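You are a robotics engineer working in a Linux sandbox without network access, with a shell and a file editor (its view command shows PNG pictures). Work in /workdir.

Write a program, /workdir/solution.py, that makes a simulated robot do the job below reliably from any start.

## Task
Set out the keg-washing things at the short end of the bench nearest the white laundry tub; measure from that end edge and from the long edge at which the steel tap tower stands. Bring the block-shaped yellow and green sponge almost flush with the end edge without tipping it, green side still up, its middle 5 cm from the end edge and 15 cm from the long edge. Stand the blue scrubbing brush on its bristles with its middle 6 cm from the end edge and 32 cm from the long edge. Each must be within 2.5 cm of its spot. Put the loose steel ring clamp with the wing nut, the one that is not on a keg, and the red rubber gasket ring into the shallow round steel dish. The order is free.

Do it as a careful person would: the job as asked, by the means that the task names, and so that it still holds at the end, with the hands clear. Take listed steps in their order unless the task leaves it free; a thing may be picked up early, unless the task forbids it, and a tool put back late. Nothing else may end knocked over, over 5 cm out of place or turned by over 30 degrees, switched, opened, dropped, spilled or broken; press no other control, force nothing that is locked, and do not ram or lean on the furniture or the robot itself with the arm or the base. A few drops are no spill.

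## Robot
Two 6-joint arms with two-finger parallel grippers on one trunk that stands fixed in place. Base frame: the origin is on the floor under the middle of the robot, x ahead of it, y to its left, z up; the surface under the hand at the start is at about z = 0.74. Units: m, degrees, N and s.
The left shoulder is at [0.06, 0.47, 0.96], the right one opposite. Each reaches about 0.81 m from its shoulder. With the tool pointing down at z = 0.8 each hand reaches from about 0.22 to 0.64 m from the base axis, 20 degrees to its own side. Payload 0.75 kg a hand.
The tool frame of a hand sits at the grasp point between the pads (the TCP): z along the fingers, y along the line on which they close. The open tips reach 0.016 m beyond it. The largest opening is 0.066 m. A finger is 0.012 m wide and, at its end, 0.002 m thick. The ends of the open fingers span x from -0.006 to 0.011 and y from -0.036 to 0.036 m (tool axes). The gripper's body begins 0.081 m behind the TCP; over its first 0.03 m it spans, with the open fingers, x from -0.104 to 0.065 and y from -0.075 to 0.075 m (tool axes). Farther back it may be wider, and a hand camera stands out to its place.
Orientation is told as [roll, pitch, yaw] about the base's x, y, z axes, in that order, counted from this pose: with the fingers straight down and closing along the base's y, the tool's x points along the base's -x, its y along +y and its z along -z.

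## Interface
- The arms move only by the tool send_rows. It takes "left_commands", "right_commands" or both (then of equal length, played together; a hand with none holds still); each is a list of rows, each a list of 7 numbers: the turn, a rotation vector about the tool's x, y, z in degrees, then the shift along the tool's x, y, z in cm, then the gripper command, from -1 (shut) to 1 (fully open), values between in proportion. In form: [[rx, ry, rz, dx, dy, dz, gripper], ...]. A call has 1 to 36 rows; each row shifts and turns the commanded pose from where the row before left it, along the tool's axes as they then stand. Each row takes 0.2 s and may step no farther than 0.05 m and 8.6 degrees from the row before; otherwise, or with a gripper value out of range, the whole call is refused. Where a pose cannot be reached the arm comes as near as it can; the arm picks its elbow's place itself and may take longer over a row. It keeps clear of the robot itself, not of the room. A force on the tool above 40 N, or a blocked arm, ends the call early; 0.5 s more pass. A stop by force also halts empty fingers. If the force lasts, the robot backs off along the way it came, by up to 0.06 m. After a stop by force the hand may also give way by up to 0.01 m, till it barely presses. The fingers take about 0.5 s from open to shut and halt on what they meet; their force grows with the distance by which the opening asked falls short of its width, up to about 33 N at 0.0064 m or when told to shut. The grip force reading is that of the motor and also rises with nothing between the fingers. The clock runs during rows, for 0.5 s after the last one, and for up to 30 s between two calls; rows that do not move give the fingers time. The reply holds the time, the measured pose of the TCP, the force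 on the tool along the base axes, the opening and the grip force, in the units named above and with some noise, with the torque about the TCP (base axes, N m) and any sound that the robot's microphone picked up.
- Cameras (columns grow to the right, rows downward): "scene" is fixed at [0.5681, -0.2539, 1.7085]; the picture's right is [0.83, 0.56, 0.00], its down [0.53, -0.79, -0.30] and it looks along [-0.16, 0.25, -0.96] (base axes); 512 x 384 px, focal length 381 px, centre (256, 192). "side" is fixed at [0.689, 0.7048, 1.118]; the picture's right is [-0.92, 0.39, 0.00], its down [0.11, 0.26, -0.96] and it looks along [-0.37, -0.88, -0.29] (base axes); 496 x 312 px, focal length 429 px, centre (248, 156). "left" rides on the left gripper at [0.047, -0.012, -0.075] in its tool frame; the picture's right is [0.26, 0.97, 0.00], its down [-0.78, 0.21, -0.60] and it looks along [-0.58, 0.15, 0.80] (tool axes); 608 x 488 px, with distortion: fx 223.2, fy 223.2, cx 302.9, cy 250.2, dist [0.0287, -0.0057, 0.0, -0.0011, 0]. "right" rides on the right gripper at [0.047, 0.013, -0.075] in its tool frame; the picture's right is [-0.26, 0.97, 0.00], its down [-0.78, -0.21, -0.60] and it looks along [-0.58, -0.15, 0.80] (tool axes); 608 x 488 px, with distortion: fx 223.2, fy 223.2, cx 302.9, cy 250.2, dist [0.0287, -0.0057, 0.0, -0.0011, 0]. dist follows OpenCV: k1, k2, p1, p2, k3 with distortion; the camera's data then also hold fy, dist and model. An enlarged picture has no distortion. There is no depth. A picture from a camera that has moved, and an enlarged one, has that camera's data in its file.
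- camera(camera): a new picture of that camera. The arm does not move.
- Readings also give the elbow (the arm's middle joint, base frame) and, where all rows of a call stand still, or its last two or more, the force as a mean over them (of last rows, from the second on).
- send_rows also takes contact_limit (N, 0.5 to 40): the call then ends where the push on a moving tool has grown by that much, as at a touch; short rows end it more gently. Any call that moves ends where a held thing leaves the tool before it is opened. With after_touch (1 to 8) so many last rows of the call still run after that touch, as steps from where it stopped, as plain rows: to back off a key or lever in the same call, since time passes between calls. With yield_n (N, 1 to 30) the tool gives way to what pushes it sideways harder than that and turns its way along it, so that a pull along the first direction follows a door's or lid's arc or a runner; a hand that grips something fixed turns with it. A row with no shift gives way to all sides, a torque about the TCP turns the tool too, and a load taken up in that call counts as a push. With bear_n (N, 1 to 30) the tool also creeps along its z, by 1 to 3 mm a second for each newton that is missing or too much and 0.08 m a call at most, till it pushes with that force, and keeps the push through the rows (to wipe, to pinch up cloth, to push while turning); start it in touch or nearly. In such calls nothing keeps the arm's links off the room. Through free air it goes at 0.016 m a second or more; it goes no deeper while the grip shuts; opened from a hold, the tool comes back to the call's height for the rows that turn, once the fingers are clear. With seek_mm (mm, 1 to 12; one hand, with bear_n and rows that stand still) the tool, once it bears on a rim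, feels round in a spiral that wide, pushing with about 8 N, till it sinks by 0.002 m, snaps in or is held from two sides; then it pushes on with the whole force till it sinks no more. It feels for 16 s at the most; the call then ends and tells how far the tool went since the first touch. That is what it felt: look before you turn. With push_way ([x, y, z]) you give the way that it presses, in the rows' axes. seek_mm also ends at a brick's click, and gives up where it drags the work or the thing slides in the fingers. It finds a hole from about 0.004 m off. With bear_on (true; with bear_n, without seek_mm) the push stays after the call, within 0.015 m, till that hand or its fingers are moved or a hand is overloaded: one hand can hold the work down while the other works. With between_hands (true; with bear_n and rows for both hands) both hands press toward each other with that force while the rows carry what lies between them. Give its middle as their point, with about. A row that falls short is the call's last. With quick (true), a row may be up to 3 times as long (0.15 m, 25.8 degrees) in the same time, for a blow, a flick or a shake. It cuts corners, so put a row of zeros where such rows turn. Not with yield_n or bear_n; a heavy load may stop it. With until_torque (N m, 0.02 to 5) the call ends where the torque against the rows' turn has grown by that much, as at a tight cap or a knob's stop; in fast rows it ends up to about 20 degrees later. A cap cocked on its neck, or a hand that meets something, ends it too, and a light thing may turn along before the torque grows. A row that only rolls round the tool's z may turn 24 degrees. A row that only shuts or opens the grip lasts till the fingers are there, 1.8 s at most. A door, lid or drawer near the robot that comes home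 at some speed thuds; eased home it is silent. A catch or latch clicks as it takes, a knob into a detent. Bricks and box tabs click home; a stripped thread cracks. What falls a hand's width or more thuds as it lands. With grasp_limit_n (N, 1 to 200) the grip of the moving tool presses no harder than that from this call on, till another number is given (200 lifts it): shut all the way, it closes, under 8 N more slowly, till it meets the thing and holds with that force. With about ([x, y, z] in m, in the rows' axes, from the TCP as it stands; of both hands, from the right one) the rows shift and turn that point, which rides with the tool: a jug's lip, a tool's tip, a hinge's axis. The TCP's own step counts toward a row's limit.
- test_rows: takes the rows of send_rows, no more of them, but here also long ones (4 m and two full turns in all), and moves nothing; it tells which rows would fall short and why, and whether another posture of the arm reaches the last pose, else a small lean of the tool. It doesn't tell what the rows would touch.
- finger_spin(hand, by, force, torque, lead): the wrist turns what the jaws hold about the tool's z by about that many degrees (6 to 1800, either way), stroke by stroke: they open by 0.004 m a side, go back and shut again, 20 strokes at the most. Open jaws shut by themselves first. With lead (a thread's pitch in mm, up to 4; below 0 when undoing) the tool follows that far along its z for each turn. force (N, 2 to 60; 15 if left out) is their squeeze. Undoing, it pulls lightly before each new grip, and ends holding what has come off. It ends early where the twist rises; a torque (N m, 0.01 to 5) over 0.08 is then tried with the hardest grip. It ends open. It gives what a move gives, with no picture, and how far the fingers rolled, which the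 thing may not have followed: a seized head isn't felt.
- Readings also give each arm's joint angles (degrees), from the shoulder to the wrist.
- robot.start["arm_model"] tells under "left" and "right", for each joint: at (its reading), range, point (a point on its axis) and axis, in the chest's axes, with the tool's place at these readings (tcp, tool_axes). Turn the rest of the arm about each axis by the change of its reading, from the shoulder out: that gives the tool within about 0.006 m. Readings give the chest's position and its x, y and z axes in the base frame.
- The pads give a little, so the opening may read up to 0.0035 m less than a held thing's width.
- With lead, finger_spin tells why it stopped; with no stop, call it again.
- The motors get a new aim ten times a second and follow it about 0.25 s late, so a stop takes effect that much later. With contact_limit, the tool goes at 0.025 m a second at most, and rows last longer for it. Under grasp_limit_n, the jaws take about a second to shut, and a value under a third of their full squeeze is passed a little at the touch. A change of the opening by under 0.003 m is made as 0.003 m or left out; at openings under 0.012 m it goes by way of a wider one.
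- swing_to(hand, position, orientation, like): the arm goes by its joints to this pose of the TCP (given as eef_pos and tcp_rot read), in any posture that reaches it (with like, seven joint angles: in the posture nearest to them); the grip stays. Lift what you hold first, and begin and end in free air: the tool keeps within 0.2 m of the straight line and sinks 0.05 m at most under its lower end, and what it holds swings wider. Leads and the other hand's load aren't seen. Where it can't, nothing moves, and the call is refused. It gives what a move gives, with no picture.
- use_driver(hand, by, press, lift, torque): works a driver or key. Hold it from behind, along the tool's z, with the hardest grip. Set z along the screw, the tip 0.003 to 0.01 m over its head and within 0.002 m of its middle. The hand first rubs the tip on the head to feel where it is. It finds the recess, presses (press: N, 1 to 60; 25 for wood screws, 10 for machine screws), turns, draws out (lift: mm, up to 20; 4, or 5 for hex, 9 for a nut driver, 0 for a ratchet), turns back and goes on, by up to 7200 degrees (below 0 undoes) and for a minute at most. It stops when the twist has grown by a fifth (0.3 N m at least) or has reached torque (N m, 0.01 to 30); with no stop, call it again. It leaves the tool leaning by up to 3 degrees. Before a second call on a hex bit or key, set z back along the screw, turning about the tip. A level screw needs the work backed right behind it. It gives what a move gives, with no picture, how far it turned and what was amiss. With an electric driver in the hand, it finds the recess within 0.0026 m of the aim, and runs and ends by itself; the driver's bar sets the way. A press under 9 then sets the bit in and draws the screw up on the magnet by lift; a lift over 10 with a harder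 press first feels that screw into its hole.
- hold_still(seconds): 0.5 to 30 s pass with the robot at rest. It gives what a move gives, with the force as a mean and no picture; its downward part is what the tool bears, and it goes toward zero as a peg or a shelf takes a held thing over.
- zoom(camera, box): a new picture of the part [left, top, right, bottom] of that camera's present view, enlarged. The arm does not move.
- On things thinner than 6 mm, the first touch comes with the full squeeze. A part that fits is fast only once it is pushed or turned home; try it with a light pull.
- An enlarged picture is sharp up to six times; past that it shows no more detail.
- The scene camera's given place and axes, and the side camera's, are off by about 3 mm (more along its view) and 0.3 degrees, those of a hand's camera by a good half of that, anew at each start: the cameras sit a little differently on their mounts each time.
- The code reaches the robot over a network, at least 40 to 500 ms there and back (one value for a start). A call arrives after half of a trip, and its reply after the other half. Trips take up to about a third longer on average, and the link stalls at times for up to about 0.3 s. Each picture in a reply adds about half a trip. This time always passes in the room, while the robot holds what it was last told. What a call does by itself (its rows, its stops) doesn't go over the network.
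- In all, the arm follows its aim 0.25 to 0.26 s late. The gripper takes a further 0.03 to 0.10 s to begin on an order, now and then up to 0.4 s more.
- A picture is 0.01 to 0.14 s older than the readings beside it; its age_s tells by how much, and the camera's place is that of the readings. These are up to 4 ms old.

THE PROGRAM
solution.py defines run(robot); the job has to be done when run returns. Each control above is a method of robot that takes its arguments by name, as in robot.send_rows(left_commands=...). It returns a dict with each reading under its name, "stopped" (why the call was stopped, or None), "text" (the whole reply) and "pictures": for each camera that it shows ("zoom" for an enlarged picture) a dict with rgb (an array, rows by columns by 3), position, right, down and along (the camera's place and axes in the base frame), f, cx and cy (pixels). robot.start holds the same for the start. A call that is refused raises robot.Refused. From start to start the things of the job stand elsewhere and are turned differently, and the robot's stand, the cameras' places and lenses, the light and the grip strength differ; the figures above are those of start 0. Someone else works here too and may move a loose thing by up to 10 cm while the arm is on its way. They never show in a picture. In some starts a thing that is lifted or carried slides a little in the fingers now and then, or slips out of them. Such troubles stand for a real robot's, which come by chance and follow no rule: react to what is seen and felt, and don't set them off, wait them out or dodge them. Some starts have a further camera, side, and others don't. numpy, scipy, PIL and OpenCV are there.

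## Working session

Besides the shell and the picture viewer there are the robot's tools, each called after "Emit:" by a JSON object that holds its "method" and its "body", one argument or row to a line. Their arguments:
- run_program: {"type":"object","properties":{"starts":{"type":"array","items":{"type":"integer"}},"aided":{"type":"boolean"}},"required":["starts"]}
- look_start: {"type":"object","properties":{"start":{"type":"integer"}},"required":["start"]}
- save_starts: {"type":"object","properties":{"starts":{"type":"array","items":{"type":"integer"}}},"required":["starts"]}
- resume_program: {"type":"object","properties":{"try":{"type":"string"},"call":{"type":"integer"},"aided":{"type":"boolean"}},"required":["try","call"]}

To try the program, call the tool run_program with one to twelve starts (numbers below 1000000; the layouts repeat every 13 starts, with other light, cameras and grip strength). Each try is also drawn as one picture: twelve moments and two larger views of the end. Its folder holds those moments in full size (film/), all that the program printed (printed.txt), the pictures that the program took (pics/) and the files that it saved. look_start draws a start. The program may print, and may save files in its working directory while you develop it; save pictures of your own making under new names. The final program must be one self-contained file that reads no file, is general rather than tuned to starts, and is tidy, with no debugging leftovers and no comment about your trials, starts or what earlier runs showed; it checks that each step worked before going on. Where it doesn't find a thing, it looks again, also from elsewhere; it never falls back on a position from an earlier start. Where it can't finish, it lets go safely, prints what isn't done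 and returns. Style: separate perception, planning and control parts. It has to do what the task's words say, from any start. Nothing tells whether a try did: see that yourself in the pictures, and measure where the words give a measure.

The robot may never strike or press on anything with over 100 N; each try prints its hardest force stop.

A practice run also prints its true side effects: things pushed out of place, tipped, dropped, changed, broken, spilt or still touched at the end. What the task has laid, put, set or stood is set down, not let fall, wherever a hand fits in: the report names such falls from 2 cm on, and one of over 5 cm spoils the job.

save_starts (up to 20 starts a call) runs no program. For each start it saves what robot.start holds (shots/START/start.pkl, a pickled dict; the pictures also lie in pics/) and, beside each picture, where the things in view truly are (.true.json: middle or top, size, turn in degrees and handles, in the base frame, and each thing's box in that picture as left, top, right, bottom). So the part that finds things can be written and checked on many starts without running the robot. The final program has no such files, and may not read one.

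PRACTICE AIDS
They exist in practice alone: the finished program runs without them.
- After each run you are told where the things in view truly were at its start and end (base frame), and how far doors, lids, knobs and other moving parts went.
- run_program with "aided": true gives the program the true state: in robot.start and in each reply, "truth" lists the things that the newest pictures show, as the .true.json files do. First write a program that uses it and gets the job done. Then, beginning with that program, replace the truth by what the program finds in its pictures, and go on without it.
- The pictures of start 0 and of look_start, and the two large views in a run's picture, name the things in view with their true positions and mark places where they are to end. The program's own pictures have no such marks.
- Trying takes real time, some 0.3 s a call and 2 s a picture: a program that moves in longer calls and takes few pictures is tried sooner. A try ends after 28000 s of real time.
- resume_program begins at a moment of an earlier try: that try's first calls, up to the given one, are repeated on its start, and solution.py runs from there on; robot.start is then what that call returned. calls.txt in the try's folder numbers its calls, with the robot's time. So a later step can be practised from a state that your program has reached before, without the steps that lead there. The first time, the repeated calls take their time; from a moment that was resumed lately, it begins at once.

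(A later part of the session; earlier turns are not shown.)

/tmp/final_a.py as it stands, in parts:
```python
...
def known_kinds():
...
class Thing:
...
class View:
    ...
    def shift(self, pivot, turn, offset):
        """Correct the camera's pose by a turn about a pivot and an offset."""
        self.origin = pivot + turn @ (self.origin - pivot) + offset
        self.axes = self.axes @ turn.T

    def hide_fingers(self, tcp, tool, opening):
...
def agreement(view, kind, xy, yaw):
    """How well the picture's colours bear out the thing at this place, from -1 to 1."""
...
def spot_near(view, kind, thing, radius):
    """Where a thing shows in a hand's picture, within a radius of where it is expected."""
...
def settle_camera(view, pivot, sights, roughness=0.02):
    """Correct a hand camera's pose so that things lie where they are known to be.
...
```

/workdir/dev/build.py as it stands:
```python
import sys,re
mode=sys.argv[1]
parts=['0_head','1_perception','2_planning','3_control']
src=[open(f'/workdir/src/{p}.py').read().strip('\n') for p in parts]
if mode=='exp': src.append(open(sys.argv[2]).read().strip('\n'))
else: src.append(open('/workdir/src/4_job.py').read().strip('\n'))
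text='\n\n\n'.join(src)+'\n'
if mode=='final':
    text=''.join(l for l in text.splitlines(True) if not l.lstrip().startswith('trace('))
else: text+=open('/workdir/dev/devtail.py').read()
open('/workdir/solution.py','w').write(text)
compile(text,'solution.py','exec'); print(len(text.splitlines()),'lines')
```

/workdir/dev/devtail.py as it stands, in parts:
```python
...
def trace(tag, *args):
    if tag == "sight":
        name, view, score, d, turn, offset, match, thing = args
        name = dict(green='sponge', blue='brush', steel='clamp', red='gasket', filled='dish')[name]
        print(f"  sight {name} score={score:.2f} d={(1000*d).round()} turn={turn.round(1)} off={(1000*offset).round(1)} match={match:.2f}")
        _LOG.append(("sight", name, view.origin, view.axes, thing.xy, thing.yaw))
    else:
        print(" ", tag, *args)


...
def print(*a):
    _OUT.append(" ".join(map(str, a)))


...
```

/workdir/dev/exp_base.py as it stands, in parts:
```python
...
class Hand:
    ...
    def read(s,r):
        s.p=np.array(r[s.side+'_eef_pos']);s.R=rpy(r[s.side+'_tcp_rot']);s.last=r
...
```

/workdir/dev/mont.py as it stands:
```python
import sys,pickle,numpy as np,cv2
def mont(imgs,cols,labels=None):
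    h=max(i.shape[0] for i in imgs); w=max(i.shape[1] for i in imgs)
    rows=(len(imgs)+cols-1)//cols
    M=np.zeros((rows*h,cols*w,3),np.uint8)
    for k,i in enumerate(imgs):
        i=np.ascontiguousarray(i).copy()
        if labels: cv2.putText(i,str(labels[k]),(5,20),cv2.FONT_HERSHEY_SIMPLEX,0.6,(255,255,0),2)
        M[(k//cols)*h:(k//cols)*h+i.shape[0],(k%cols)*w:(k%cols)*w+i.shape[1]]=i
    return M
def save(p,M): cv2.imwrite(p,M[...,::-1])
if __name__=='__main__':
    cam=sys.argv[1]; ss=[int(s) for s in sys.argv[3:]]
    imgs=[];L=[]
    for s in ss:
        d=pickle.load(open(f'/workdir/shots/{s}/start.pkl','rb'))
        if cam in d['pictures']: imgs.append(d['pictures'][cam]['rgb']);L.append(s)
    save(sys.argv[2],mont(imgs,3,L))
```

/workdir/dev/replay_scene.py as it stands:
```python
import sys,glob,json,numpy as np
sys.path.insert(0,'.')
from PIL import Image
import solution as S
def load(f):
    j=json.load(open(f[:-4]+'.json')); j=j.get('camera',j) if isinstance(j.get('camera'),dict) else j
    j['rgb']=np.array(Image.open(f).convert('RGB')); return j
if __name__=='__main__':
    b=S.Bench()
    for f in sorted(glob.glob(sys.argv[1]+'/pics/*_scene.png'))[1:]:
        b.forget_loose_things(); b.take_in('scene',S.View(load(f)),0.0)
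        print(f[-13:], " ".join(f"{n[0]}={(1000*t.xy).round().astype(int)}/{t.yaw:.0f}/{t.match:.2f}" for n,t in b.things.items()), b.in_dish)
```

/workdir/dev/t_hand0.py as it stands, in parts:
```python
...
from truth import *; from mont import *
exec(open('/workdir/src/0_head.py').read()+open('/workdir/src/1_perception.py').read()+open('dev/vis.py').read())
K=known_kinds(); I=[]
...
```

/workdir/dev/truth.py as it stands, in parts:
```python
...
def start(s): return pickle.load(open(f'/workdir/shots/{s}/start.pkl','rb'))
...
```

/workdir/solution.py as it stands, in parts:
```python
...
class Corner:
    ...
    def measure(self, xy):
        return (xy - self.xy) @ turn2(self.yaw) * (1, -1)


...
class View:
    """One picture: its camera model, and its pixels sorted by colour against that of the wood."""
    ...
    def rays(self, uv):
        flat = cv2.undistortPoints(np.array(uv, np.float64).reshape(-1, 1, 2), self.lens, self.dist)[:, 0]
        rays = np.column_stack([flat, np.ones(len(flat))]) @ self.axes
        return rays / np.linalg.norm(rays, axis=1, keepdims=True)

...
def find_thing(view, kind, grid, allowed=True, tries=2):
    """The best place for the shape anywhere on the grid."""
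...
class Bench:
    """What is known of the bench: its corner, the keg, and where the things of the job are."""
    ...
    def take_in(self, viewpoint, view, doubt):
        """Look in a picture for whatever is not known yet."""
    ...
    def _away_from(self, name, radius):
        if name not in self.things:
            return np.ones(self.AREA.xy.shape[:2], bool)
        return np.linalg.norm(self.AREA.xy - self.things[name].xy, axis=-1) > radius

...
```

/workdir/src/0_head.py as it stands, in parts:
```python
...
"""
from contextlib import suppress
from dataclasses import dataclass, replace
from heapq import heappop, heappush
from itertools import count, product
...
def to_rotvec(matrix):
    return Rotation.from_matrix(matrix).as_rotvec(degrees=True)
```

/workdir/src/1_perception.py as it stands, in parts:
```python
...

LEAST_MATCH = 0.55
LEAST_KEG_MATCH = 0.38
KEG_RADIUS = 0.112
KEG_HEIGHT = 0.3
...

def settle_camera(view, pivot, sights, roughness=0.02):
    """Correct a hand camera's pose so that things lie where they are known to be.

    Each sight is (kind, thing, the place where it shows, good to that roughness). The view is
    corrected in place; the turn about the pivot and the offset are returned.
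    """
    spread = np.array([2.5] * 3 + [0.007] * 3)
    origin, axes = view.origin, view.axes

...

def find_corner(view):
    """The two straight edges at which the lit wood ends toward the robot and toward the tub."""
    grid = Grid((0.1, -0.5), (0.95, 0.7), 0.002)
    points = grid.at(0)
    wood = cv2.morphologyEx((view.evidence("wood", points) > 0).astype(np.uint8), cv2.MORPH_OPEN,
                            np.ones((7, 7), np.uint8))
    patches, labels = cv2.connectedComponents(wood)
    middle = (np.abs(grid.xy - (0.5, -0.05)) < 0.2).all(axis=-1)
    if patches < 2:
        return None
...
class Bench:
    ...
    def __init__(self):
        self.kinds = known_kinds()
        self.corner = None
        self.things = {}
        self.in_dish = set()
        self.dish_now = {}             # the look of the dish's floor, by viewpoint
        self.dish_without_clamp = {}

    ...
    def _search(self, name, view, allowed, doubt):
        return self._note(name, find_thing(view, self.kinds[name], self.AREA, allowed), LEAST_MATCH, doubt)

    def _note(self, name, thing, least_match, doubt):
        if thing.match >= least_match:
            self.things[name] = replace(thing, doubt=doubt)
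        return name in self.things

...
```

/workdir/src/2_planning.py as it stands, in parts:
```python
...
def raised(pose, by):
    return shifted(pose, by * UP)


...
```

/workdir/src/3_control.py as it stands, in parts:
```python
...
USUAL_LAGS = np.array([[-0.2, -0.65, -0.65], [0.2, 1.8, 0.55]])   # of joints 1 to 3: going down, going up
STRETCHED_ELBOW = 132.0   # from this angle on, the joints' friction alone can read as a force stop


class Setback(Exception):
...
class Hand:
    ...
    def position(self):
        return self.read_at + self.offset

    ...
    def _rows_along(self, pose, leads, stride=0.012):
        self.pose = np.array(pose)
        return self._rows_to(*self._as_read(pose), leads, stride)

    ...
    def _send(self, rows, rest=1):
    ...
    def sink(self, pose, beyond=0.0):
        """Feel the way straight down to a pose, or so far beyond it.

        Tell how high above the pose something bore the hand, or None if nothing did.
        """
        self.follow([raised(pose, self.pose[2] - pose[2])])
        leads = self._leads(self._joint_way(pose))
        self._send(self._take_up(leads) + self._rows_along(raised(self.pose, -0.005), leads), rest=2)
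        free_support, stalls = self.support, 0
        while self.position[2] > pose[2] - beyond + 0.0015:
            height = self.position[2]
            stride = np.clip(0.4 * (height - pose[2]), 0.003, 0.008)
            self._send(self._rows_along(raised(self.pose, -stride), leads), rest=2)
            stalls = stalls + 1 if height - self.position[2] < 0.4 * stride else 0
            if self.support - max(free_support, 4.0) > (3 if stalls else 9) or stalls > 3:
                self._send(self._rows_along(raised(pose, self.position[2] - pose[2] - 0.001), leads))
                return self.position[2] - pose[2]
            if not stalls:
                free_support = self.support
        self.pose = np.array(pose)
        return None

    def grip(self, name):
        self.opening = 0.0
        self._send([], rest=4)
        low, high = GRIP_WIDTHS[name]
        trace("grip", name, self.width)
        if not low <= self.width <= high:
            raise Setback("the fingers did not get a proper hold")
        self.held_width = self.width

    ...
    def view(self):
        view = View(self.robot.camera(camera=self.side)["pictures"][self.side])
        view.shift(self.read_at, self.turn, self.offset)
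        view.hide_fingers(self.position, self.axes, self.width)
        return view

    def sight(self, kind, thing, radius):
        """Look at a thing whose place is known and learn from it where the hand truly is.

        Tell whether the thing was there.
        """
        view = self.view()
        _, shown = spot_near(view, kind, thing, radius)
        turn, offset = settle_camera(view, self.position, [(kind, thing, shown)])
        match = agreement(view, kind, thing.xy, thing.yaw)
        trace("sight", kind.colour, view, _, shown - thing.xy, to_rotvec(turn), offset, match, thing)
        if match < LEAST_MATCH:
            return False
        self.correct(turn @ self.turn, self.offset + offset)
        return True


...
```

```bash
cd /workdir && cat > dev/t_false.py <<'E'
import sys,glob,numpy as np
sys.path.insert(0,'.'); sys.path.insert(0,'dev')
import solution as S
from replay_scene import load
b=S.Bench(); res=[]
files=[sorted(glob.glob(d+'/pics/*_scene.png'))[1] for d in sorted(glob.glob('runs/01[79]*')+glob.glob('runs/02*')) if len(glob.glob(d+'/pics/*_scene.png'))>2]
files+=sorted(glob.glob('shots/*/pics/*scene.png'))
for f in files:
    b.things={}; b.corner=None; b.in_dish=set()
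    v=S.View(load(f)); b.take_in('scene',v,0)
    free=b._away_from('keg',0.137)&b._away_from('dish',0.095)
    if b.corner: free&=(b.corner.measure(b.AREA.xy)>0).all(axis=-1)
    row={}
    for name in ('clamp','gasket','dish','brush','sponge'):
        t=b.things.get(name)
        fr=(free if name=='clamp' else b._away_from('keg',0.137))&b._away_from(name,0.1)
        g=S.find_thing(v,b.kinds[name],b.AREA,fr)
        row[name]=(t.match if t else np.nan,g.match,*g.xy)
    res.append((f,row))
import pickle; pickle.dump(res,open('/tmp/false.pkl','wb'))
for name in res[0][1]:
    a=np.array([r[name] for _,r in res])
    print(name,'true',np.sort(a[:,0])[:8].round(2),'n nan',np.isnan(a[:,0]).sum())
    k=np.argsort(-a[:,1])[:6]; print('   false',[(round(a[i,1],2),tuple(a[i,2:].round(2).tolist())) for i in k])
print([(f[:18],round(r['clamp'][0],2)) for f,r in res if r['clamp'][0]<0.8])
E
time python dev/t_false.py | sed 's/np.float64//g'; grep -A12 "MOVE clamp" runs/019_start130/trace.txt | cut -c1-150 | head -16
```

```text
clamp true [0.61 0.63 0.66 0.71 0.74 0.75 0.77 0.8 ] n nan 0
   false [((0.63), (0.76, -0.05)), ((0.61), (0.8, 0.2)), ((0.59), (0.8, 0.16)), ((0.52), (0.71, -0.33)), ((0.5), (0.31, -0.27)), ((0.48), (0.61, -0.2))]
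gasket true [0.75 0.78 0.84 0.92 0.95 0.97 0.98 0.99] n nan 0
   false [((0.25), (0.56, -0.51)), ((0.24), (0.78, -0.34)), ((0.24), (0.59, -0.44)), ((0.24), (0.85, -0.48)), ((0.24), (0.67, 0.28)), ((0.24), (0.63, 0.49))]
dish true [0.56 0.75 0.78 0.82 0.82 0.82 0.84 0.85] n nan 0
   false [((0.57), (0.47, 0.42)), ((0.56), (0.28, -0.08)), ((0.56), (0.32, 0.43)), ((0.52), (0.31, -0.07)), ((0.51), (0.23, -0.07)), ((0.5), (0.24, -0.07))]
brush true [0.97 0.99 0.99 0.99 0.99 0.99 0.99 0.99] n nan 0
   false [((0.5), (0.69, 0.24)), ((0.49), (0.81, 0.23)), ((0.48), (0.4, 0.46)), ((0.48), (0.81, 0.04)), ((0.48), (0.77, -0.32)), ((0.48), (0.71, -0.47))]
sponge true [0.58 0.89 0.93 0.95 0.96 0.96 0.97 0.98] n nan 0
   false [((0.5), (0.8, 0.44)), ((0.49), (0.72, -0.37)), ((0.49), (0.8, 0.12)), ((0.49), (0.69, 0.28)), ((0.49), (0.34, -0.34)), ((0.49), (0.34, -0.34))]
[('runs/021_start4005', 0.71), ('shots/1/pics/000_s', 0.66), ('shots/16/pics/000_', 0.8), ('shots/2/pics/000_s', 0.75), ('shots/21/pics/000_', 0.77), ('shots/27/pics/000_', 0.61), ('shots/3/pics/000_s', 0.63), ('shots/8/pics/000_s', 0.74)]
  MOVE clamp right [ 387. -299.] [-66.  38.   0.] [ 617. -120.] [17. 32. 10.] 6.8
  sight dish score=0.57 d=[-8. 14.] turn=[-4.9 -1.5  0.5] off=[10.2  0.4 -6.7] match=0.81
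  sight clamp score=0.51 d=[-10.  12.] turn=[-1.3  0.5  4.2] off=[ 5.  -1.2 -4. ] match=0.31
clamp: the clamp is not where it was
  survey scene k=[ 439 -474]/0/1.34 d=[ 633 -155]/0/0.98 g=[ 624 -165]/0/0.99 c=[ 357 -312]/163/0.87 b=[604  51]/-0/1.00 s=[387  97]/1/0.99 {'gasket'}
  MOVE clamp right [ 366. -280.] [-17.  20.   0.] [ 610. -122.] [41. 32.  0.] 8.4
  sight dish score=0.58 d=[-6. 16.] turn=[-4.6 -1.4  0.4] off=[ 9.1  0.1 -7.4] match=0.84
  sight clamp score=0.68 d=[-10.   8.] turn=[-0.9 -0.3  4.4] off=[ 4.3 -3.5  4.8] match=0.89
  sight clamp score=0.59 d=[0. 0.] turn=[ 1.3 -0.8  1.4] off=[-2.4  0.3  1.7] match=0.86
  touch 0
  grip clamp 0.0104
  below 0.22 [4. 2.]
  reach 1
  survey scene k=[ 439 -474]/0/1.34 d=[ 629 -151]/0/0.98 b=[604  51]/-0/1.00 s=[387  97]/1/0.99 {'gasket', 'clamp'}
  MOVE brush left [596.  51.] [-0. 50. -5.] [592. 168.] [ 0. 50. -5.] 6.8
  sight brush score=0.71 d=[0. 6.] turn=[-1.7  0.5  0.3] off=[ 2.5 -2.2  1.8] match=1.00
real	1m34.651s
user	1m34.878s
sys	0m0.272s
```

```bash
cd /workdir && python - <<'E'
def sub(p,a,b):
    s=open(p).read(); assert a in s,(p,a); open(p,'w').write(s.replace(a,b))
p='src/1_perception.py'
sub(p,"LEAST_MATCH = 0.55\n","LEAST_MATCH = 0.55\nSURE_MATCH = 0.75\n")
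sub(p,"        self.things = {}\n        self.in_dish = set()\n","        self.things = {}\n        self.last_seen = {}\n        self.in_dish = set()\n")
sub(p,'''        return self._note(name, find_thing(view, self.kinds[name], self.AREA, allowed), LEAST_MATCH, doubt)
''','''        """What shows far from where the thing last was may be a look-alike, and has to match all the better."""
        thing = find_thing(view, self.kinds[name], self.AREA, allowed)
        far = np.linalg.norm(thing.xy - self.last_seen.get(name, thing.xy)) > 0.13
        return self._note(name, thing, SURE_MATCH if far else LEAST_MATCH, doubt)
''')
sub(p,"            self.things[name] = replace(thing, doubt=doubt)\n","            self.things[name], self.last_seen[name] = replace(thing, doubt=doubt), thing.xy\n")
E
python dev/build.py dev; python dev/replay_scene.py runs/021_start6009 | tail -2; cat dev/sights.py | head -50
```

```text
1587 lines
183_scene.png k=[ 427 -474]/0/1.04 d=[ 521 -251]/0/0.96 b=[587 171]/0/1.00 s=[323 185]/1/1.00 {'clamp', 'gasket'}
209_scene.png k=[ 427 -474]/0/1.04 d=[ 521 -252]/0/0.96 b=[587 171]/0/1.00 s=[415 184]/1/1.00 {'clamp', 'gasket'}
import sys,pickle; sys.path.insert(0,'/workdir/dev')
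from mont import *
exec(''.join(open(f'/workdir/src/{f}.py').read() for f in ('0_head','1_perception')))
K=known_kinds()
L=pickle.load(open(sys.argv[1]+'/log.pkl','rb'))
want=sys.argv[2].split(',') if len(sys.argv)>2 else None
ims=[];lab=[]
for e in L:
    if e[0]=='camera' and e[2]!='scene': last=e
    if e[0]=='sight' and (not want or e[1] in want or str(last[1]) in want):
        v=View(last[4]['pictures'][last[2]]); v.origin,v.axes=e[2],e[3]
        k=K[e[1]]; img=v.rgb.copy()
        for u,w in v.outline(k.colour).astype(int): img[w,u]=(255,255,0)
        uv=np.argwhere(np.ones((122,152)))[:,::-1]*4.
        d=k.shape.ray_distance(v.origin,v.rays(uv),e[4],e[5]).reshape(122,152)
        d=cv2.warpAffine(d.astype(np.float32),np.array([[4.,0,0],[0,4,0]]),(608,488),borderMode=cv2.BORDER_REPLICATE)
        for sgn in (-1e-4,1e-4):
            cs,_=cv2.findContours((d<sgn).astype(np.uint8),cv2.RETR_LIST,cv2.CHAIN_APPROX_NONE); cv2.drawContours(img,cs,-1,(255,0,255),1)
        ims.append(img); lab.append(f'{last[1]} {e[1]}')
save('/tmp/a.png',mont(ims[:6],min(3,(len(ims)+1)//2) if len(ims)>2 else 2,lab))
```

Emit:
{"method": "run_program", "body": {
  "starts": [3003]
}}

```text
start 3003: the program ran to its end; ended at 299 s after 180 calls; force stops 0; side effects: none; picture: runs/022_start3003/film.png
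truly, at the start (base frame, m): sponge middle [0.38, 0.103, 0.756]; bench top [0.55, -0.515, 0.74], turned 90.0 degrees; scrubbing brush middle [0.598, 0.057, 0.782], turned -180.0 degrees; spare clamp middle [0.35, -0.29, 0.749], turned 163.0 degrees; steel parts dish middle [0.626, -0.151, 0.76], turned -105.0 degrees; red spare gasket middle [0.438, -0.214, 0.742], turned 58.0 degrees; spare clamp swing bolt middle [0.302, -0.297, 0.75], turned to 0.1 degrees (shut 0.0, open 95.0); small keg clamp jaw middle [0.433, -0.449, 1.057], turned to -0.2 degrees (shut 0.0, open 115.0); spare clamp jaw middle [0.341, -0.327, 0.749], turned to -0.1 degrees (shut 0.0, open 115.0); small keg gas post middle [0.416, -0.462, 1.081], turned to 0.0 degrees (shut 0.0, open 180.0); spare clamp wing nut middle [0.293, -0.327, 0.75], turned to 45.7 degrees (shut 0.0, open 2520.0); small keg clamp wing nut middle [0.481, -0.441, 1.057], turned to 4.7 degrees (shut 0.0, open 2520.0); small keg cap middle [0.43, -0.471, 0.983], turned 90.0 degrees; small keg clamp middle [0.43, -0.487, 1.057], turned -8.0 degrees; small keg clamp swing bolt middle [0.476, -0.472, 1.057], turned to 0.1 degrees (shut 0.0, open 95.0); small keg middle [0.43, -0.47, 0.898], turned 90.0 degrees
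truly, at the end (base frame, m): sponge middle [0.428, 0.183, 0.756]; bench top [0.55, -0.515, 0.74], turned 90.0 degrees; scrubbing brush middle [0.591, 0.178, 0.782], turned -180.0 degrees; spare clamp middle [0.589, -0.138, 0.755], turned -111.0 degrees; steel parts dish middle [0.616, -0.151, 0.76], turned -106.0 degrees; red spare gasket middle [0.606, -0.148, 0.744], turned 49.0 degrees; small keg gas post middle [0.416, -0.462, 1.081], turned to 0.0 degrees (shut 0.0, open 180.0); small keg clamp jaw middle [0.433, -0.449, 1.057], turned to -0.2 degrees (shut 0.0, open 115.0); small keg cap middle [0.43, -0.471, 0.983], turned 90.0 degrees; small keg clamp middle [0.43, -0.487, 1.057], turned -8.0 degrees; small keg clamp wing nut middle [0.481, -0.441, 1.057], turned to 4.7 degrees (shut 0.0, open 2520.0); small keg clamp swing bolt middle [0.476, -0.472, 1.057], turned to 0.1 degrees (shut 0.0, open 95.0); small keg middle [0.43, -0.47, 0.898], turned 90.0 degrees
truly, parts that move: spare clamp swing bolt turns from 0 (shut) to 95 (open) degrees: 0.1 at the start, -0 to 0.1 on the way, -0 at the end; small keg clamp jaw turns from 0 (shut) to 115 (open) degrees: -0.2 at the start, -0.2 to -0.2 on the way, -0.2 at the end; spare clamp jaw turns from 0 (shut) to 115 (open) degrees: -0.1 at the start, -0.1 to -0 on the way, -0 at the end; small keg gas post turns from 0 (shut) to 180 (open) degrees: 0 at the start, 0 to 0 on the way, 0 at the end; spare clamp wing nut turns from 0 (shut) to 2520 (open) degrees: 45.7 at the start, 45.7 to 47 on the way, 47 at the end; small keg clamp wing nut turns from 0 (shut) to 2520 (open) degrees: 4.7 at the start, 4.7 to 4.7 on the way, 4.7 at the end; small keg clamp swing bolt turns from 0 (shut) to 95 (open) degrees: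 0.1 at the start, 0.1 to 0.1 on the way, 0.1 at the end; dial turns from 0 (shut) to 355 (open) degrees: 0 at the start, 0 to 0 on the way, 0 at the end
all done
```

```bash
cd /workdir && sed -n 50,90p runs/021_start3003/calls.txt | tr '\n' ';' | sed 's/ s send_rows//g'; echo; grep -A9 "MOVE clamp" runs/022_start3003/trace.txt | cut -c1-150; python dev/sights.py runs/019_start130 clamp && cp /tmp/a.png pics/t.png
```

```text
50 84.0 s camera;51 91.1;52 91.4 s camera;53 95.6;54 95.8 s camera;55 97.4;56 101.4;57 101.6 s camera;58 108.8;59 109.1 s camera;60 112.7;61 112.9 s camera;62 114.7;63 116.4;64 118.0;65 118.2 s camera;66 119.8;67 121.3;68 122.7;69 124.0;70 125.4;71 126.7;72 128.1;73 129.4;74 130.6;75 131.6;76 133.3;77 135.1;78 136.8;79 138.6;80 141.9;81 142.2 s camera;82 149.8;83 150.0 s camera;84 153.6;85 153.9 s camera;86 155.9;87 157.6;88 157.8 s camera;89 159.4;90 161.0;
  MOVE clamp right [ 373. -294.] [-66.  38.   0.] [ 602. -116.] [18. 32. 10.] 6.6
  sight dish score=0.66 d=[2. 4.] turn=[-4.5 -1.1  0.6] off=[-2.7  8.8 -3.2] match=0.83
  sight clamp score=0.53 d=[-10.  14.] turn=[-1.   0.1  2.5] off=[ 7.7 -4.3  2.5] match=0.67
  sight clamp score=0.50 d=[0. 4.] turn=[1.6 0.  1.9] off=[-1.1 -1.9  2.2] match=0.73
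  touch 0
  grip clamp 0.0099
  below 0.24 [6. 0.]
  reach None
  survey scene k=[ 424 -468]/0/1.00 d=[ 609 -151]/0/0.98 b=[590  55]/0/1.00 s=[372 103]/0/0.98 {'gasket', 'clamp'}
  MOVE brush left [582.  55.] [ 0. 50. -5.] [578. 172.] [ 0. 50. -5.] 5.2
```

View /workdir/pics/t.png

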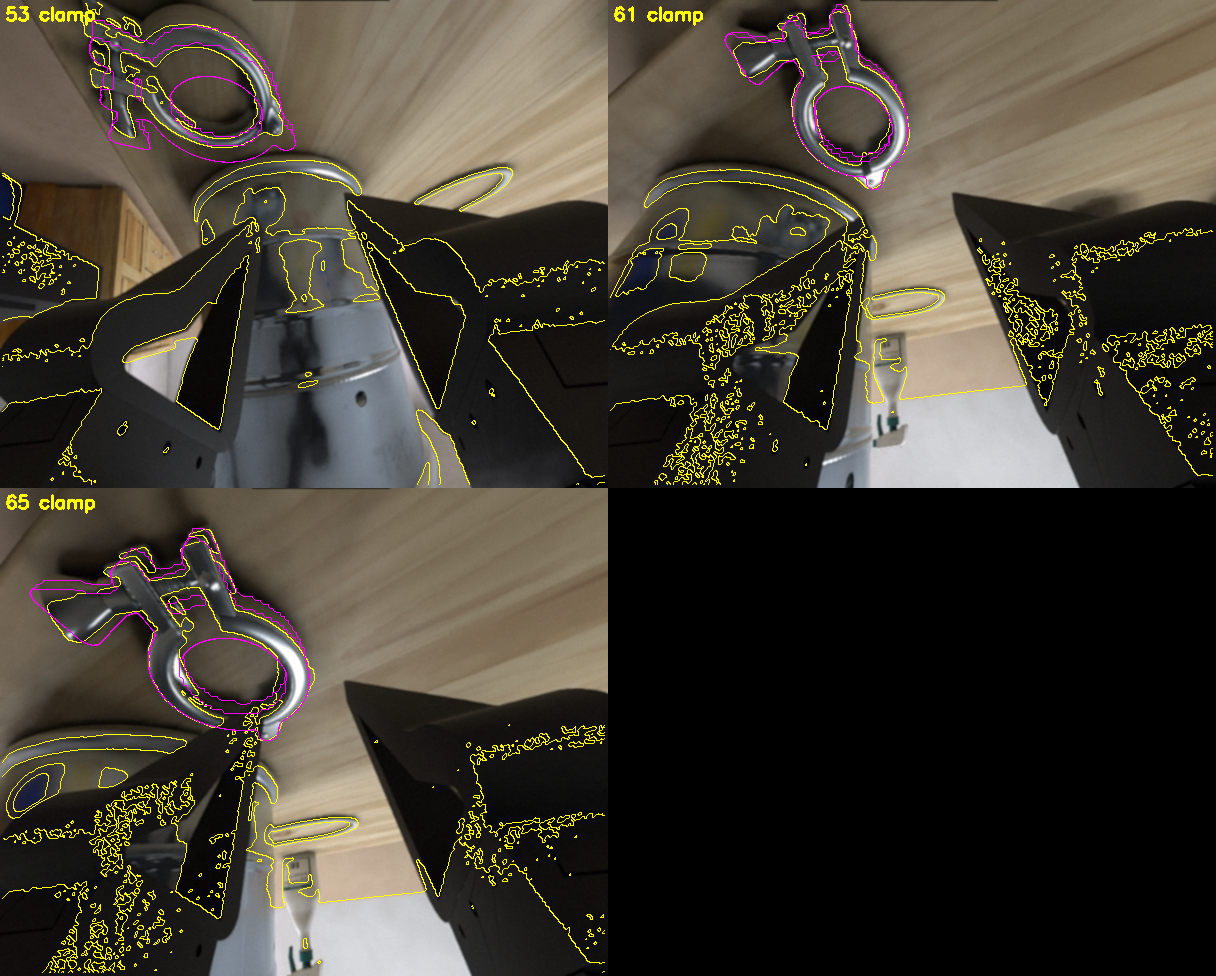

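```bash
cd /workdir && cat > dev/t_sight.py <<'E'
import sys,glob,pickle,copy,numpy as np
sys.path.insert(0,'.')
import solution as S
from scipy.spatial.transform import Rotation as R
K=S.known_kinds()
out=[]
for f in sorted(glob.glob('runs/01[79]*/log.pkl')+glob.glob('runs/02*/log.pkl')):
    L=pickle.load(open(f,'rb')); prev=None
    for e in L:
        if e[0]=='send_rows': rd=e
        if e[0]=='camera': last=e
        if e[0]=='sight':
            side=last[2]; st=last[5]; r=rd[4]
            at=np.array(r[side+'_eef_pos']); A=R.from_euler('xyz',r[side+'_tcp_rot'],degrees=True).as_matrix()@S.TOOL_DOWN
            v=S.View(last[4]['pictures'][side]); v.shift(at,st['turn'],st['offset']); p=at+st['offset']
            v.hide_fingers(p,st['turn']@A,r[side+'_width'])
            th=S.Thing(e[4],e[5]); k=K[e[1]]
            radius=0.014 if prev==e[1] and e[1]!='dish' and last[1]-pn<7 else 0.04
            prev,pn=e[1],last[1]
            _,shown=S.spot_near(v,k,th,radius)
            row=[]
            for rough in (0.02,0.003):
                w=copy.copy(v); t,o=S.settle_camera(w,p,[(k,th,shown)],rough)
                row.append((S.agreement(w,k,th.xy,th.yaw),S.to_rotvec(t),o))
            out.append((f[5:17],last[1],e[1],radius,row))
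for f,n,name,radius,(a,b) in out:
    d=1000*np.linalg.norm(a[2]-b[2])
    if abs(a[0]-b[0])>0.03 or d>1.5 or a[0]<0.7: print(f,n,name,radius,f"{a[0]:.2f} {b[0]:.2f} d={d:.1f}",a[1].round(1),(1000*a[2]).round(),b[1].round(1),(1000*b[2]).round())
print(len(out))
E
time python dev/t_sight.py; cp solution.py /tmp/dev_b.py; cat > solution.py <<'E'
def run(robot):
    r=robot.start
    print({k:r[k] for k in r if k.startswith('right_') or k=='stopped'})
E
```

```text
017_start112 107 brush 0.014 0.00 -0.20 d=14.6 [-0.1  0.7 -0.1] [-4. -1. -3.] [ 0.1 -0.  -1.3] [  1. -13. -10.]
017_start114 56 clamp 0.04 0.74 0.80 d=2.7 [ 0.2 -2.8 -1.8] [ 5. -2. -1.] [-0.4 -4.3 -2.4] [ 3. -2.  1.]
019_start130 53 clamp 0.04 0.31 0.75 d=13.2 [-1.3  0.5  4.2] [ 5. -1. -4.] [-1.7 -0.8  1.6] [ 9. -2.  9.]
020_start136 12 gasket 0.014 0.14 0.13 d=2.2 [-0.9 -0.8 -0.5] [  9.  -1. -11.] [-0.6 -0.8 -0.6] [ 8. -1. -9.]
022_start300 53 clamp 0.04 0.67 0.77 d=5.8 [-1.   0.1  2.5] [ 8. -4.  2.] [-1.8 -1.2  1.9] [ 7. -2.  8.]
183
real	0m26.412s
user	0m26.253s
sys	0m0.276s
```

Emit:
{"method": "resume_program", "body": {
  "try": "021_start3003",
  "call": 74
}}

```text
start 3003: the program ran to its end; ended at 131 s after 0 calls; force stops 0; side effects: none; picture: runs/023_start3003/film.png
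truly, at the start (base frame, m): sponge middle [0.38, 0.103, 0.756]; bench top [0.55, -0.515, 0.74], turned 90.0 degrees; scrubbing brush middle [0.598, 0.057, 0.782], turned -180.0 degrees; spare clamp middle [0.35, -0.29, 0.749], turned 163.0 degrees; steel parts dish middle [0.626, -0.151, 0.76], turned -105.0 degrees; red spare gasket middle [0.438, -0.214, 0.742], turned 58.0 degrees; spare clamp swing bolt middle [0.302, -0.297, 0.75], turned to 0.1 degrees (shut 0.0, open 95.0); small keg clamp jaw middle [0.433, -0.449, 1.057], turned to -0.2 degrees (shut 0.0, open 115.0); spare clamp jaw middle [0.341, -0.327, 0.749], turned to -0.1 degrees (shut 0.0, open 115.0); small keg gas post middle [0.416, -0.462, 1.081], turned to 0.0 degrees (shut 0.0, open 180.0); spare clamp wing nut middle [0.293, -0.327, 0.75], turned to 45.7 degrees (shut 0.0, open 2520.0); small keg clamp wing nut middle [0.481, -0.441, 1.057], turned to 4.7 degrees (shut 0.0, open 2520.0); small keg cap middle [0.43, -0.471, 0.983], turned 90.0 degrees; small keg clamp middle [0.43, -0.487, 1.057], turned -8.0 degrees; small keg clamp swing bolt middle [0.476, -0.472, 1.057], turned to 0.1 degrees (shut 0.0, open 95.0); small keg middle [0.43, -0.47, 0.898], turned 90.0 degrees
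truly, at the end (base frame, m): sponge middle [0.38, 0.103, 0.756]; bench top [0.55, -0.515, 0.74], turned 90.0 degrees; scrubbing brush middle [0.598, 0.057, 0.782], turned -180.0 degrees; spare clamp middle [0.35, -0.29, 0.749], turned 163.0 degrees; steel parts dish middle [0.626, -0.151, 0.76], turned -105.0 degrees; red spare gasket middle [0.614, -0.149, 0.744], turned 74.0 degrees; spare clamp jaw middle [0.341, -0.327, 0.749], turned to -0.1 degrees (shut 0.0, open 115.0); spare clamp swing bolt middle [0.302, -0.297, 0.75], turned to 0.1 degrees (shut 0.0, open 95.0); spare clamp wing nut middle [0.293, -0.327, 0.75], turned to 45.7 degrees (shut 0.0, open 2520.0); small keg middle [0.43, -0.47, 0.898], turned 90.0 degrees; small keg cap middle [0.43, -0.471, 0.983], turned 90.0 degrees; small keg clamp jaw middle [0.433, -0.449, 1.057], turned to -0.2 degrees (shut 0.0, open 115.0); beer line middle [0.609, -0.535, 0.746]; small keg clamp wing nut middle [0.481, -0.441, 1.057], turned to 4.7 degrees (shut 0.0, open 2520.0); small keg clamp middle [0.43, -0.487, 1.057], turned -8.0 degrees; small keg gas post middle [0.416, -0.462, 1.081], turned to 0.0 degrees (shut 0.0, open 180.0)
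truly, parts that move: spare clamp swing bolt turns from 0 (shut) to 95 (open) degrees: 0.1 at the start, 0.1 to 0.1 on the way, 0.1 at the end; small keg clamp jaw turns from 0 (shut) to 115 (open) degrees: -0.2 at the start, -0.2 to -0.2 on the way, -0.2 at the end; spare clamp jaw turns from 0 (shut) to 115 (open) degrees: -0.1 at the start, -0.1 to -0.1 on the way, -0.1 at the end; small keg gas post turns from 0 (shut) to 180 (open) degrees: 0 at the start, 0 to 0 on the way, 0 at the end; spare clamp wing nut turns from 0 (shut) to 2520 (open) degrees: 45.7 at the start, 45.7 to 45.7 on the way, 45.7 at the end; small keg clamp wing nut turns from 0 (shut) to 2520 (open) degrees: 4.7 at the start, 4.7 to 4.7 on the way, 4.7 at the end; small keg clamp swing bolt turns from 0 (shut) to 95 (open) degrees: 0.1 at the start, 0.1 to 0.1 on the way, 0.1 at the end; dial turns from 0 (shut) to 355 (open) degrees: 0 at the start, 0 to 0 on the way, 0 at the end
{'stopped': None, 'right_eef_pos': [0.3495, -0.2838, 0.7568], 'right_tcp_rot': [2.9, -15.8, -23.6], 'right_ft_force': [-6.6, -3.1, 18.6], 'right_wrist_torque': [-0.04, 0.22, -0.04], 'right_width': 0.0393, 'right_grip_force': 0.0, 'right_joint angles': [40.1, 22.4, 0.0, 130.0, -36.3, 21.8, 96.5], 'right_elbow': [0.19, -0.3612, 1.215]}
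```

```bash
cd /workdir && cat > solution.py <<'E'
def run(robot):
    print(robot.start["text"][:1100])
E
```

```text
(no output)
```

Emit:
{"method": "resume_program", "body": {
  "try": "021_start3003",
  "call": 75
}}

```text
start 3003: the program ran to its end; ended at 132 s after 0 calls; force stops 1, the hardest at 40 N; side effects: none; picture: runs/024_start3003/film.png
truly, at the start (base frame, m): sponge middle [0.38, 0.103, 0.756]; bench top [0.55, -0.515, 0.74], turned 90.0 degrees; scrubbing brush middle [0.598, 0.057, 0.782], turned -180.0 degrees; spare clamp middle [0.35, -0.29, 0.749], turned 163.0 degrees; steel parts dish middle [0.626, -0.151, 0.76], turned -105.0 degrees; red spare gasket middle [0.438, -0.214, 0.742], turned 58.0 degrees; spare clamp swing bolt middle [0.302, -0.297, 0.75], turned to 0.1 degrees (shut 0.0, open 95.0); small keg clamp jaw middle [0.433, -0.449, 1.057], turned to -0.2 degrees (shut 0.0, open 115.0); spare clamp jaw middle [0.341, -0.327, 0.749], turned to -0.1 degrees (shut 0.0, open 115.0); small keg gas post middle [0.416, -0.462, 1.081], turned to 0.0 degrees (shut 0.0, open 180.0); spare clamp wing nut middle [0.293, -0.327, 0.75], turned to 45.7 degrees (shut 0.0, open 2520.0); small keg clamp wing nut middle [0.481, -0.441, 1.057], turned to 4.7 degrees (shut 0.0, open 2520.0); small keg cap middle [0.43, -0.471, 0.983], turned 90.0 degrees; small keg clamp middle [0.43, -0.487, 1.057], turned -8.0 degrees; small keg clamp swing bolt middle [0.476, -0.472, 1.057], turned to 0.1 degrees (shut 0.0, open 95.0); small keg middle [0.43, -0.47, 0.898], turned 90.0 degrees
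truly, at the end (base frame, m): sponge middle [0.38, 0.103, 0.756]; bench top [0.55, -0.515, 0.74], turned 90.0 degrees; scrubbing brush middle [0.598, 0.057, 0.782], turned -180.0 degrees; spare clamp middle [0.348, -0.294, 0.749], turned 161.0 degrees; steel parts dish middle [0.626, -0.151, 0.76], turned -105.0 degrees; red spare gasket middle [0.614, -0.149, 0.744], turned 74.0 degrees; spare clamp jaw middle [0.339, -0.331, 0.749], turned to -0.0 degrees (shut 0.0, open 115.0); spare clamp swing bolt middle [0.3, -0.301, 0.75], turned to -0.0 degrees (shut 0.0, open 95.0); spare clamp wing nut middle [0.291, -0.33, 0.75], turned to 45.7 degrees (shut 0.0, open 2520.0); small keg middle [0.43, -0.47, 0.898], turned 90.0 degrees; small keg cap middle [0.43, -0.471, 0.983], turned 90.0 degrees; small keg clamp jaw middle [0.433, -0.449, 1.057], turned to -0.2 degrees (shut 0.0, open 115.0); beer line middle [0.609, -0.535, 0.746]; small keg clamp wing nut middle [0.481, -0.441, 1.057], turned to 4.7 degrees (shut 0.0, open 2520.0); small keg clamp middle [0.43, -0.487, 1.057], turned -8.0 degrees; small keg clamp swing bolt middle [0.476, -0.472, 1.057], turned to 0.1 degrees (shut 0.0, open 95.0)
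truly, parts that move: spare clamp swing bolt turns from 0 (shut) to 95 (open) degrees: 0.1 at the start, -0 to 0.1 on the way, -0 at the end; small keg clamp jaw turns from 0 (shut) to 115 (open) degrees: -0.2 at the start, -0.2 to -0.2 on the way, -0.2 at the end; spare clamp jaw turns from 0 (shut) to 115 (open) degrees: -0.1 at the start, -0.1 to -0 on the way, -0 at the end; small keg gas post turns from 0 (shut) to 180 (open) degrees: 0 at the start, 0 to 0 on the way, 0 at the end; spare clamp wing nut turns from 0 (shut) to 2520 (open) degrees: 45.7 at the start, 45.7 to 45.7 on the way, 45.7 at the end; small keg clamp wing nut turns from 0 (shut) to 2520 (open) degrees: 4.7 at the start, 4.7 to 4.7 on the way, 4.7 at the end; small keg clamp swing bolt turns from 0 (shut) to 95 (open) degrees: 0.1 at the start, 0.1 to 0.1 on the way, 0.1 at the end
clock: 131.6
left_eef_pos: [0.2359, 0.4705, 1.0503]
left_tcp_rot: [-1.0, -0.6, 0.3]
left_ft_force: [1.0, 0.1, -0.7]
left_mean force: [0.24, -0.31, 0.16]
left_wrist_torque: [-0.01, 0.02, 0.0]
left_width: 0.066
left_grip_force: 0.0
left_joint angles: [-1.3, -35.5, 0.0, 123.4, 1.0, 91.6, -1.1]
left_elbow: [-0.0661, 0.467, 1.239]
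right_eef_pos: [0.3506, -0.2837, 0.757]
right_tcp_rot: [2.9, -16.1, -23.0]
right_ft_force: [0.4, -0.2, 4.7]
right_mean force: [-6.18, -2.3, 17.13]
right_wrist_torque: [0.3, 0.06, 0.13]
right_width: 0.0129
right_grip_force: 0.1
right_joint angles: [40.1, 22.4, 0.0, 130.0, -37.3, 21.6, 96.8]
right_elbow: [0.1901, -0.3612, 1.2149]
right joints allow a turn about the tool's z of: [80.0, -270.0]
chest position: [-0.0003, 0.0001, 0.96]
chest axes: [[1.0, 0.0, 0.0002], [0.0, 1.0, 0.0], [-0.0002, 0.0, 1.0]]
stops so far: 1, the hardest at 40 N
stopped in row 1 (right hand): the force on the tool passed its limit at 40 N (the readings are from after the stop); the commanded pose is now the measured one
```

```bash
cd /workdir && python - <<'E'
import glob,pickle,numpy as np
for f in sorted(glob.glob('runs/01[79]*/log.pkl')+glob.glob('runs/02*/log.pkl')):
    L=[e for e in pickle.load(open(f,'rb')) if e[0]=='send_rows']
    out=[]
    for a0,a,b,c in zip(L,L[1:],L[2:],L[3:]):
        if c[5]['opening']==0 and b[5]['opening']>0 and b[2]==c[2]:
            s=c[2]; z=lambda e:e[4][s+'_ft_force'][2]
            out.append(f"{z(a0):.0f},{z(a):.0f},{z(b):.0f}>{z(c):.0f}")
    print(f[5:17],' | '.join(out))
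E
```

```text
017_start108 9,11,6>5 | 10,20,6>6 | 5,5,4>6
017_start112 8,12,9>6 | 11,12,3>4 | 4,4,4>3
017_start114 6,9,9>8 | 10,16,9>8 | 5,6,5>5
017_start116 5,8,9>8 | 6,11,8>6 | 6,7,6>4
019_start130 6,11,9>9 | 12,20,15>9 | 5,6,6>4
019_start131 6,10,7>4 | 6,10,8>6 | 4,6,5>4
019_start132 6,9,8>7 | 6,11,7>5 | 6,5,5>6
019_start133 8,12,7>5 | 6,10,10>6 | 5,5,5>5
019_start135 11,14,5>6 | 8,11,8>6 | 6,6,6>4
020_start136 8,13,8>6 | 14,24,14>6 | 4,5,5>5
020_start137 6,10,7>7 | 6,10,8>6 | 5,6,5>8
020_start139 4,10,8>5 | 5,9,9>7 | 6,6,6>5
020_start141 8,16,9>5 | 8,12,13>11 | 6,6,5>5
020_start38/ 5,9,9>7 | 7,11,8>5 | 6,6,6>7
022_start300 7,11,12>10 | 12,19,9>7 | 5,6,6>4
```

```bash
cd /workdir && python - <<'E'
def sub(p,a,b):
    s=open(p).read(); assert a in s,(p,a); open(p,'w').write(s.replace(a,b))
p='src/3_control.py'
sub(p,'''                self._send(self._rows_along(raised(pose, self.position[2] - pose[2] - 0.001), leads))
                return self.position[2] - pose[2]
''','''                self._ease(raised(pose, self.position[2] - pose[2]), leads)
                return self.position[2] - pose[2]
''')
sub(p,'''    def grip(self, name):
''','''    def _ease(self, touch, leads):
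        """Stay in touch, but take back the aim until the hand pushes only lightly."""
        for lift in (-0.001, 0.0005, 0.002):
            self._send(self._rows_along(raised(touch, lift), leads))
            if self.support < LIGHT_PUSH:
                return

    def grip(self, name):
''')
sub(p,'''can read as a force stop
''','''can read as a force stop
LIGHT_PUSH = 12.0         # in N, as it reads with the friction
''')
sub(p,'''        view = self.view()
        _, shown = spot_near(view, kind, thing, radius)
        turn, offset = settle_camera(view, self.position, [(kind, thing, shown)])
        match = agreement(view, kind, thing.xy, thing.yaw)
        trace("sight", kind.colour, view, _, shown - thing.xy, to_rotvec(turn), offset, match, thing)
''','''        match, turn, offset = camera_error(self.view(), self.position, kind, thing, radius)
        trace("sight", kind.colour, to_rotvec(turn), offset, match, thing)
''')
p='src/1_perception.py'
sub(p,'def settle_camera(view, pivot, sights, roughness=0.02):','def settle_camera(view, pivot, sights, roughness):')
sub(p,'''def find_corner(view):
''','''def camera_error(view, pivot, kind, thing, radius):
    """The turn and offset of a hand camera that best explain its picture of a thing, after their match.

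    An outline can catch on the wrong edges, so the fit starts from two guesses.
    """
    _, shown = spot_near(view, kind, thing, radius)
    fits = []
    for roughness in (0.02, 0.003):
        settled = copy(view)
        turn, offset = settle_camera(settled, pivot, [(kind, thing, shown)], roughness)
        fits.append((agreement(settled, kind, thing.xy, thing.yaw), turn, offset))
    return max(fits, key=lambda fit: fit[0])


def find_corner(view):
''')
sub(p,'''    """The turn and offset of a hand camera that best explain its picture of a thing, after their match.
''','''    """The error of a hand camera that best explains its picture of a thing, as (match, turn, offset).
''')
sub('src/0_head.py','from contextlib import suppress\n','from contextlib import suppress\nfrom copy import copy\n')
sub('dev/devtail.py','''        name, view, score, d, turn, offset, match, thing = args
''','''        name, turn, offset, match, thing = args
''')
sub('dev/devtail.py','score={score:.2f} d={(1000*d).round()} ','')
sub('dev/devtail.py','_LOG.append(("sight", name, view.origin, view.axes, thing.xy, thing.yaw))','_LOG.append(("sight", name, turn, offset, thing.xy, thing.yaw))')
E
python dev/build.py final; awk 'length>120{print FILENAME": "FNR": "length}' solution.py; md5sum solution.py; cp solution.py /tmp/final_b.py
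```

```text
1521 lines
f2b1dca166cf0bb83120dc6dbafbe9a9  solution.py
```

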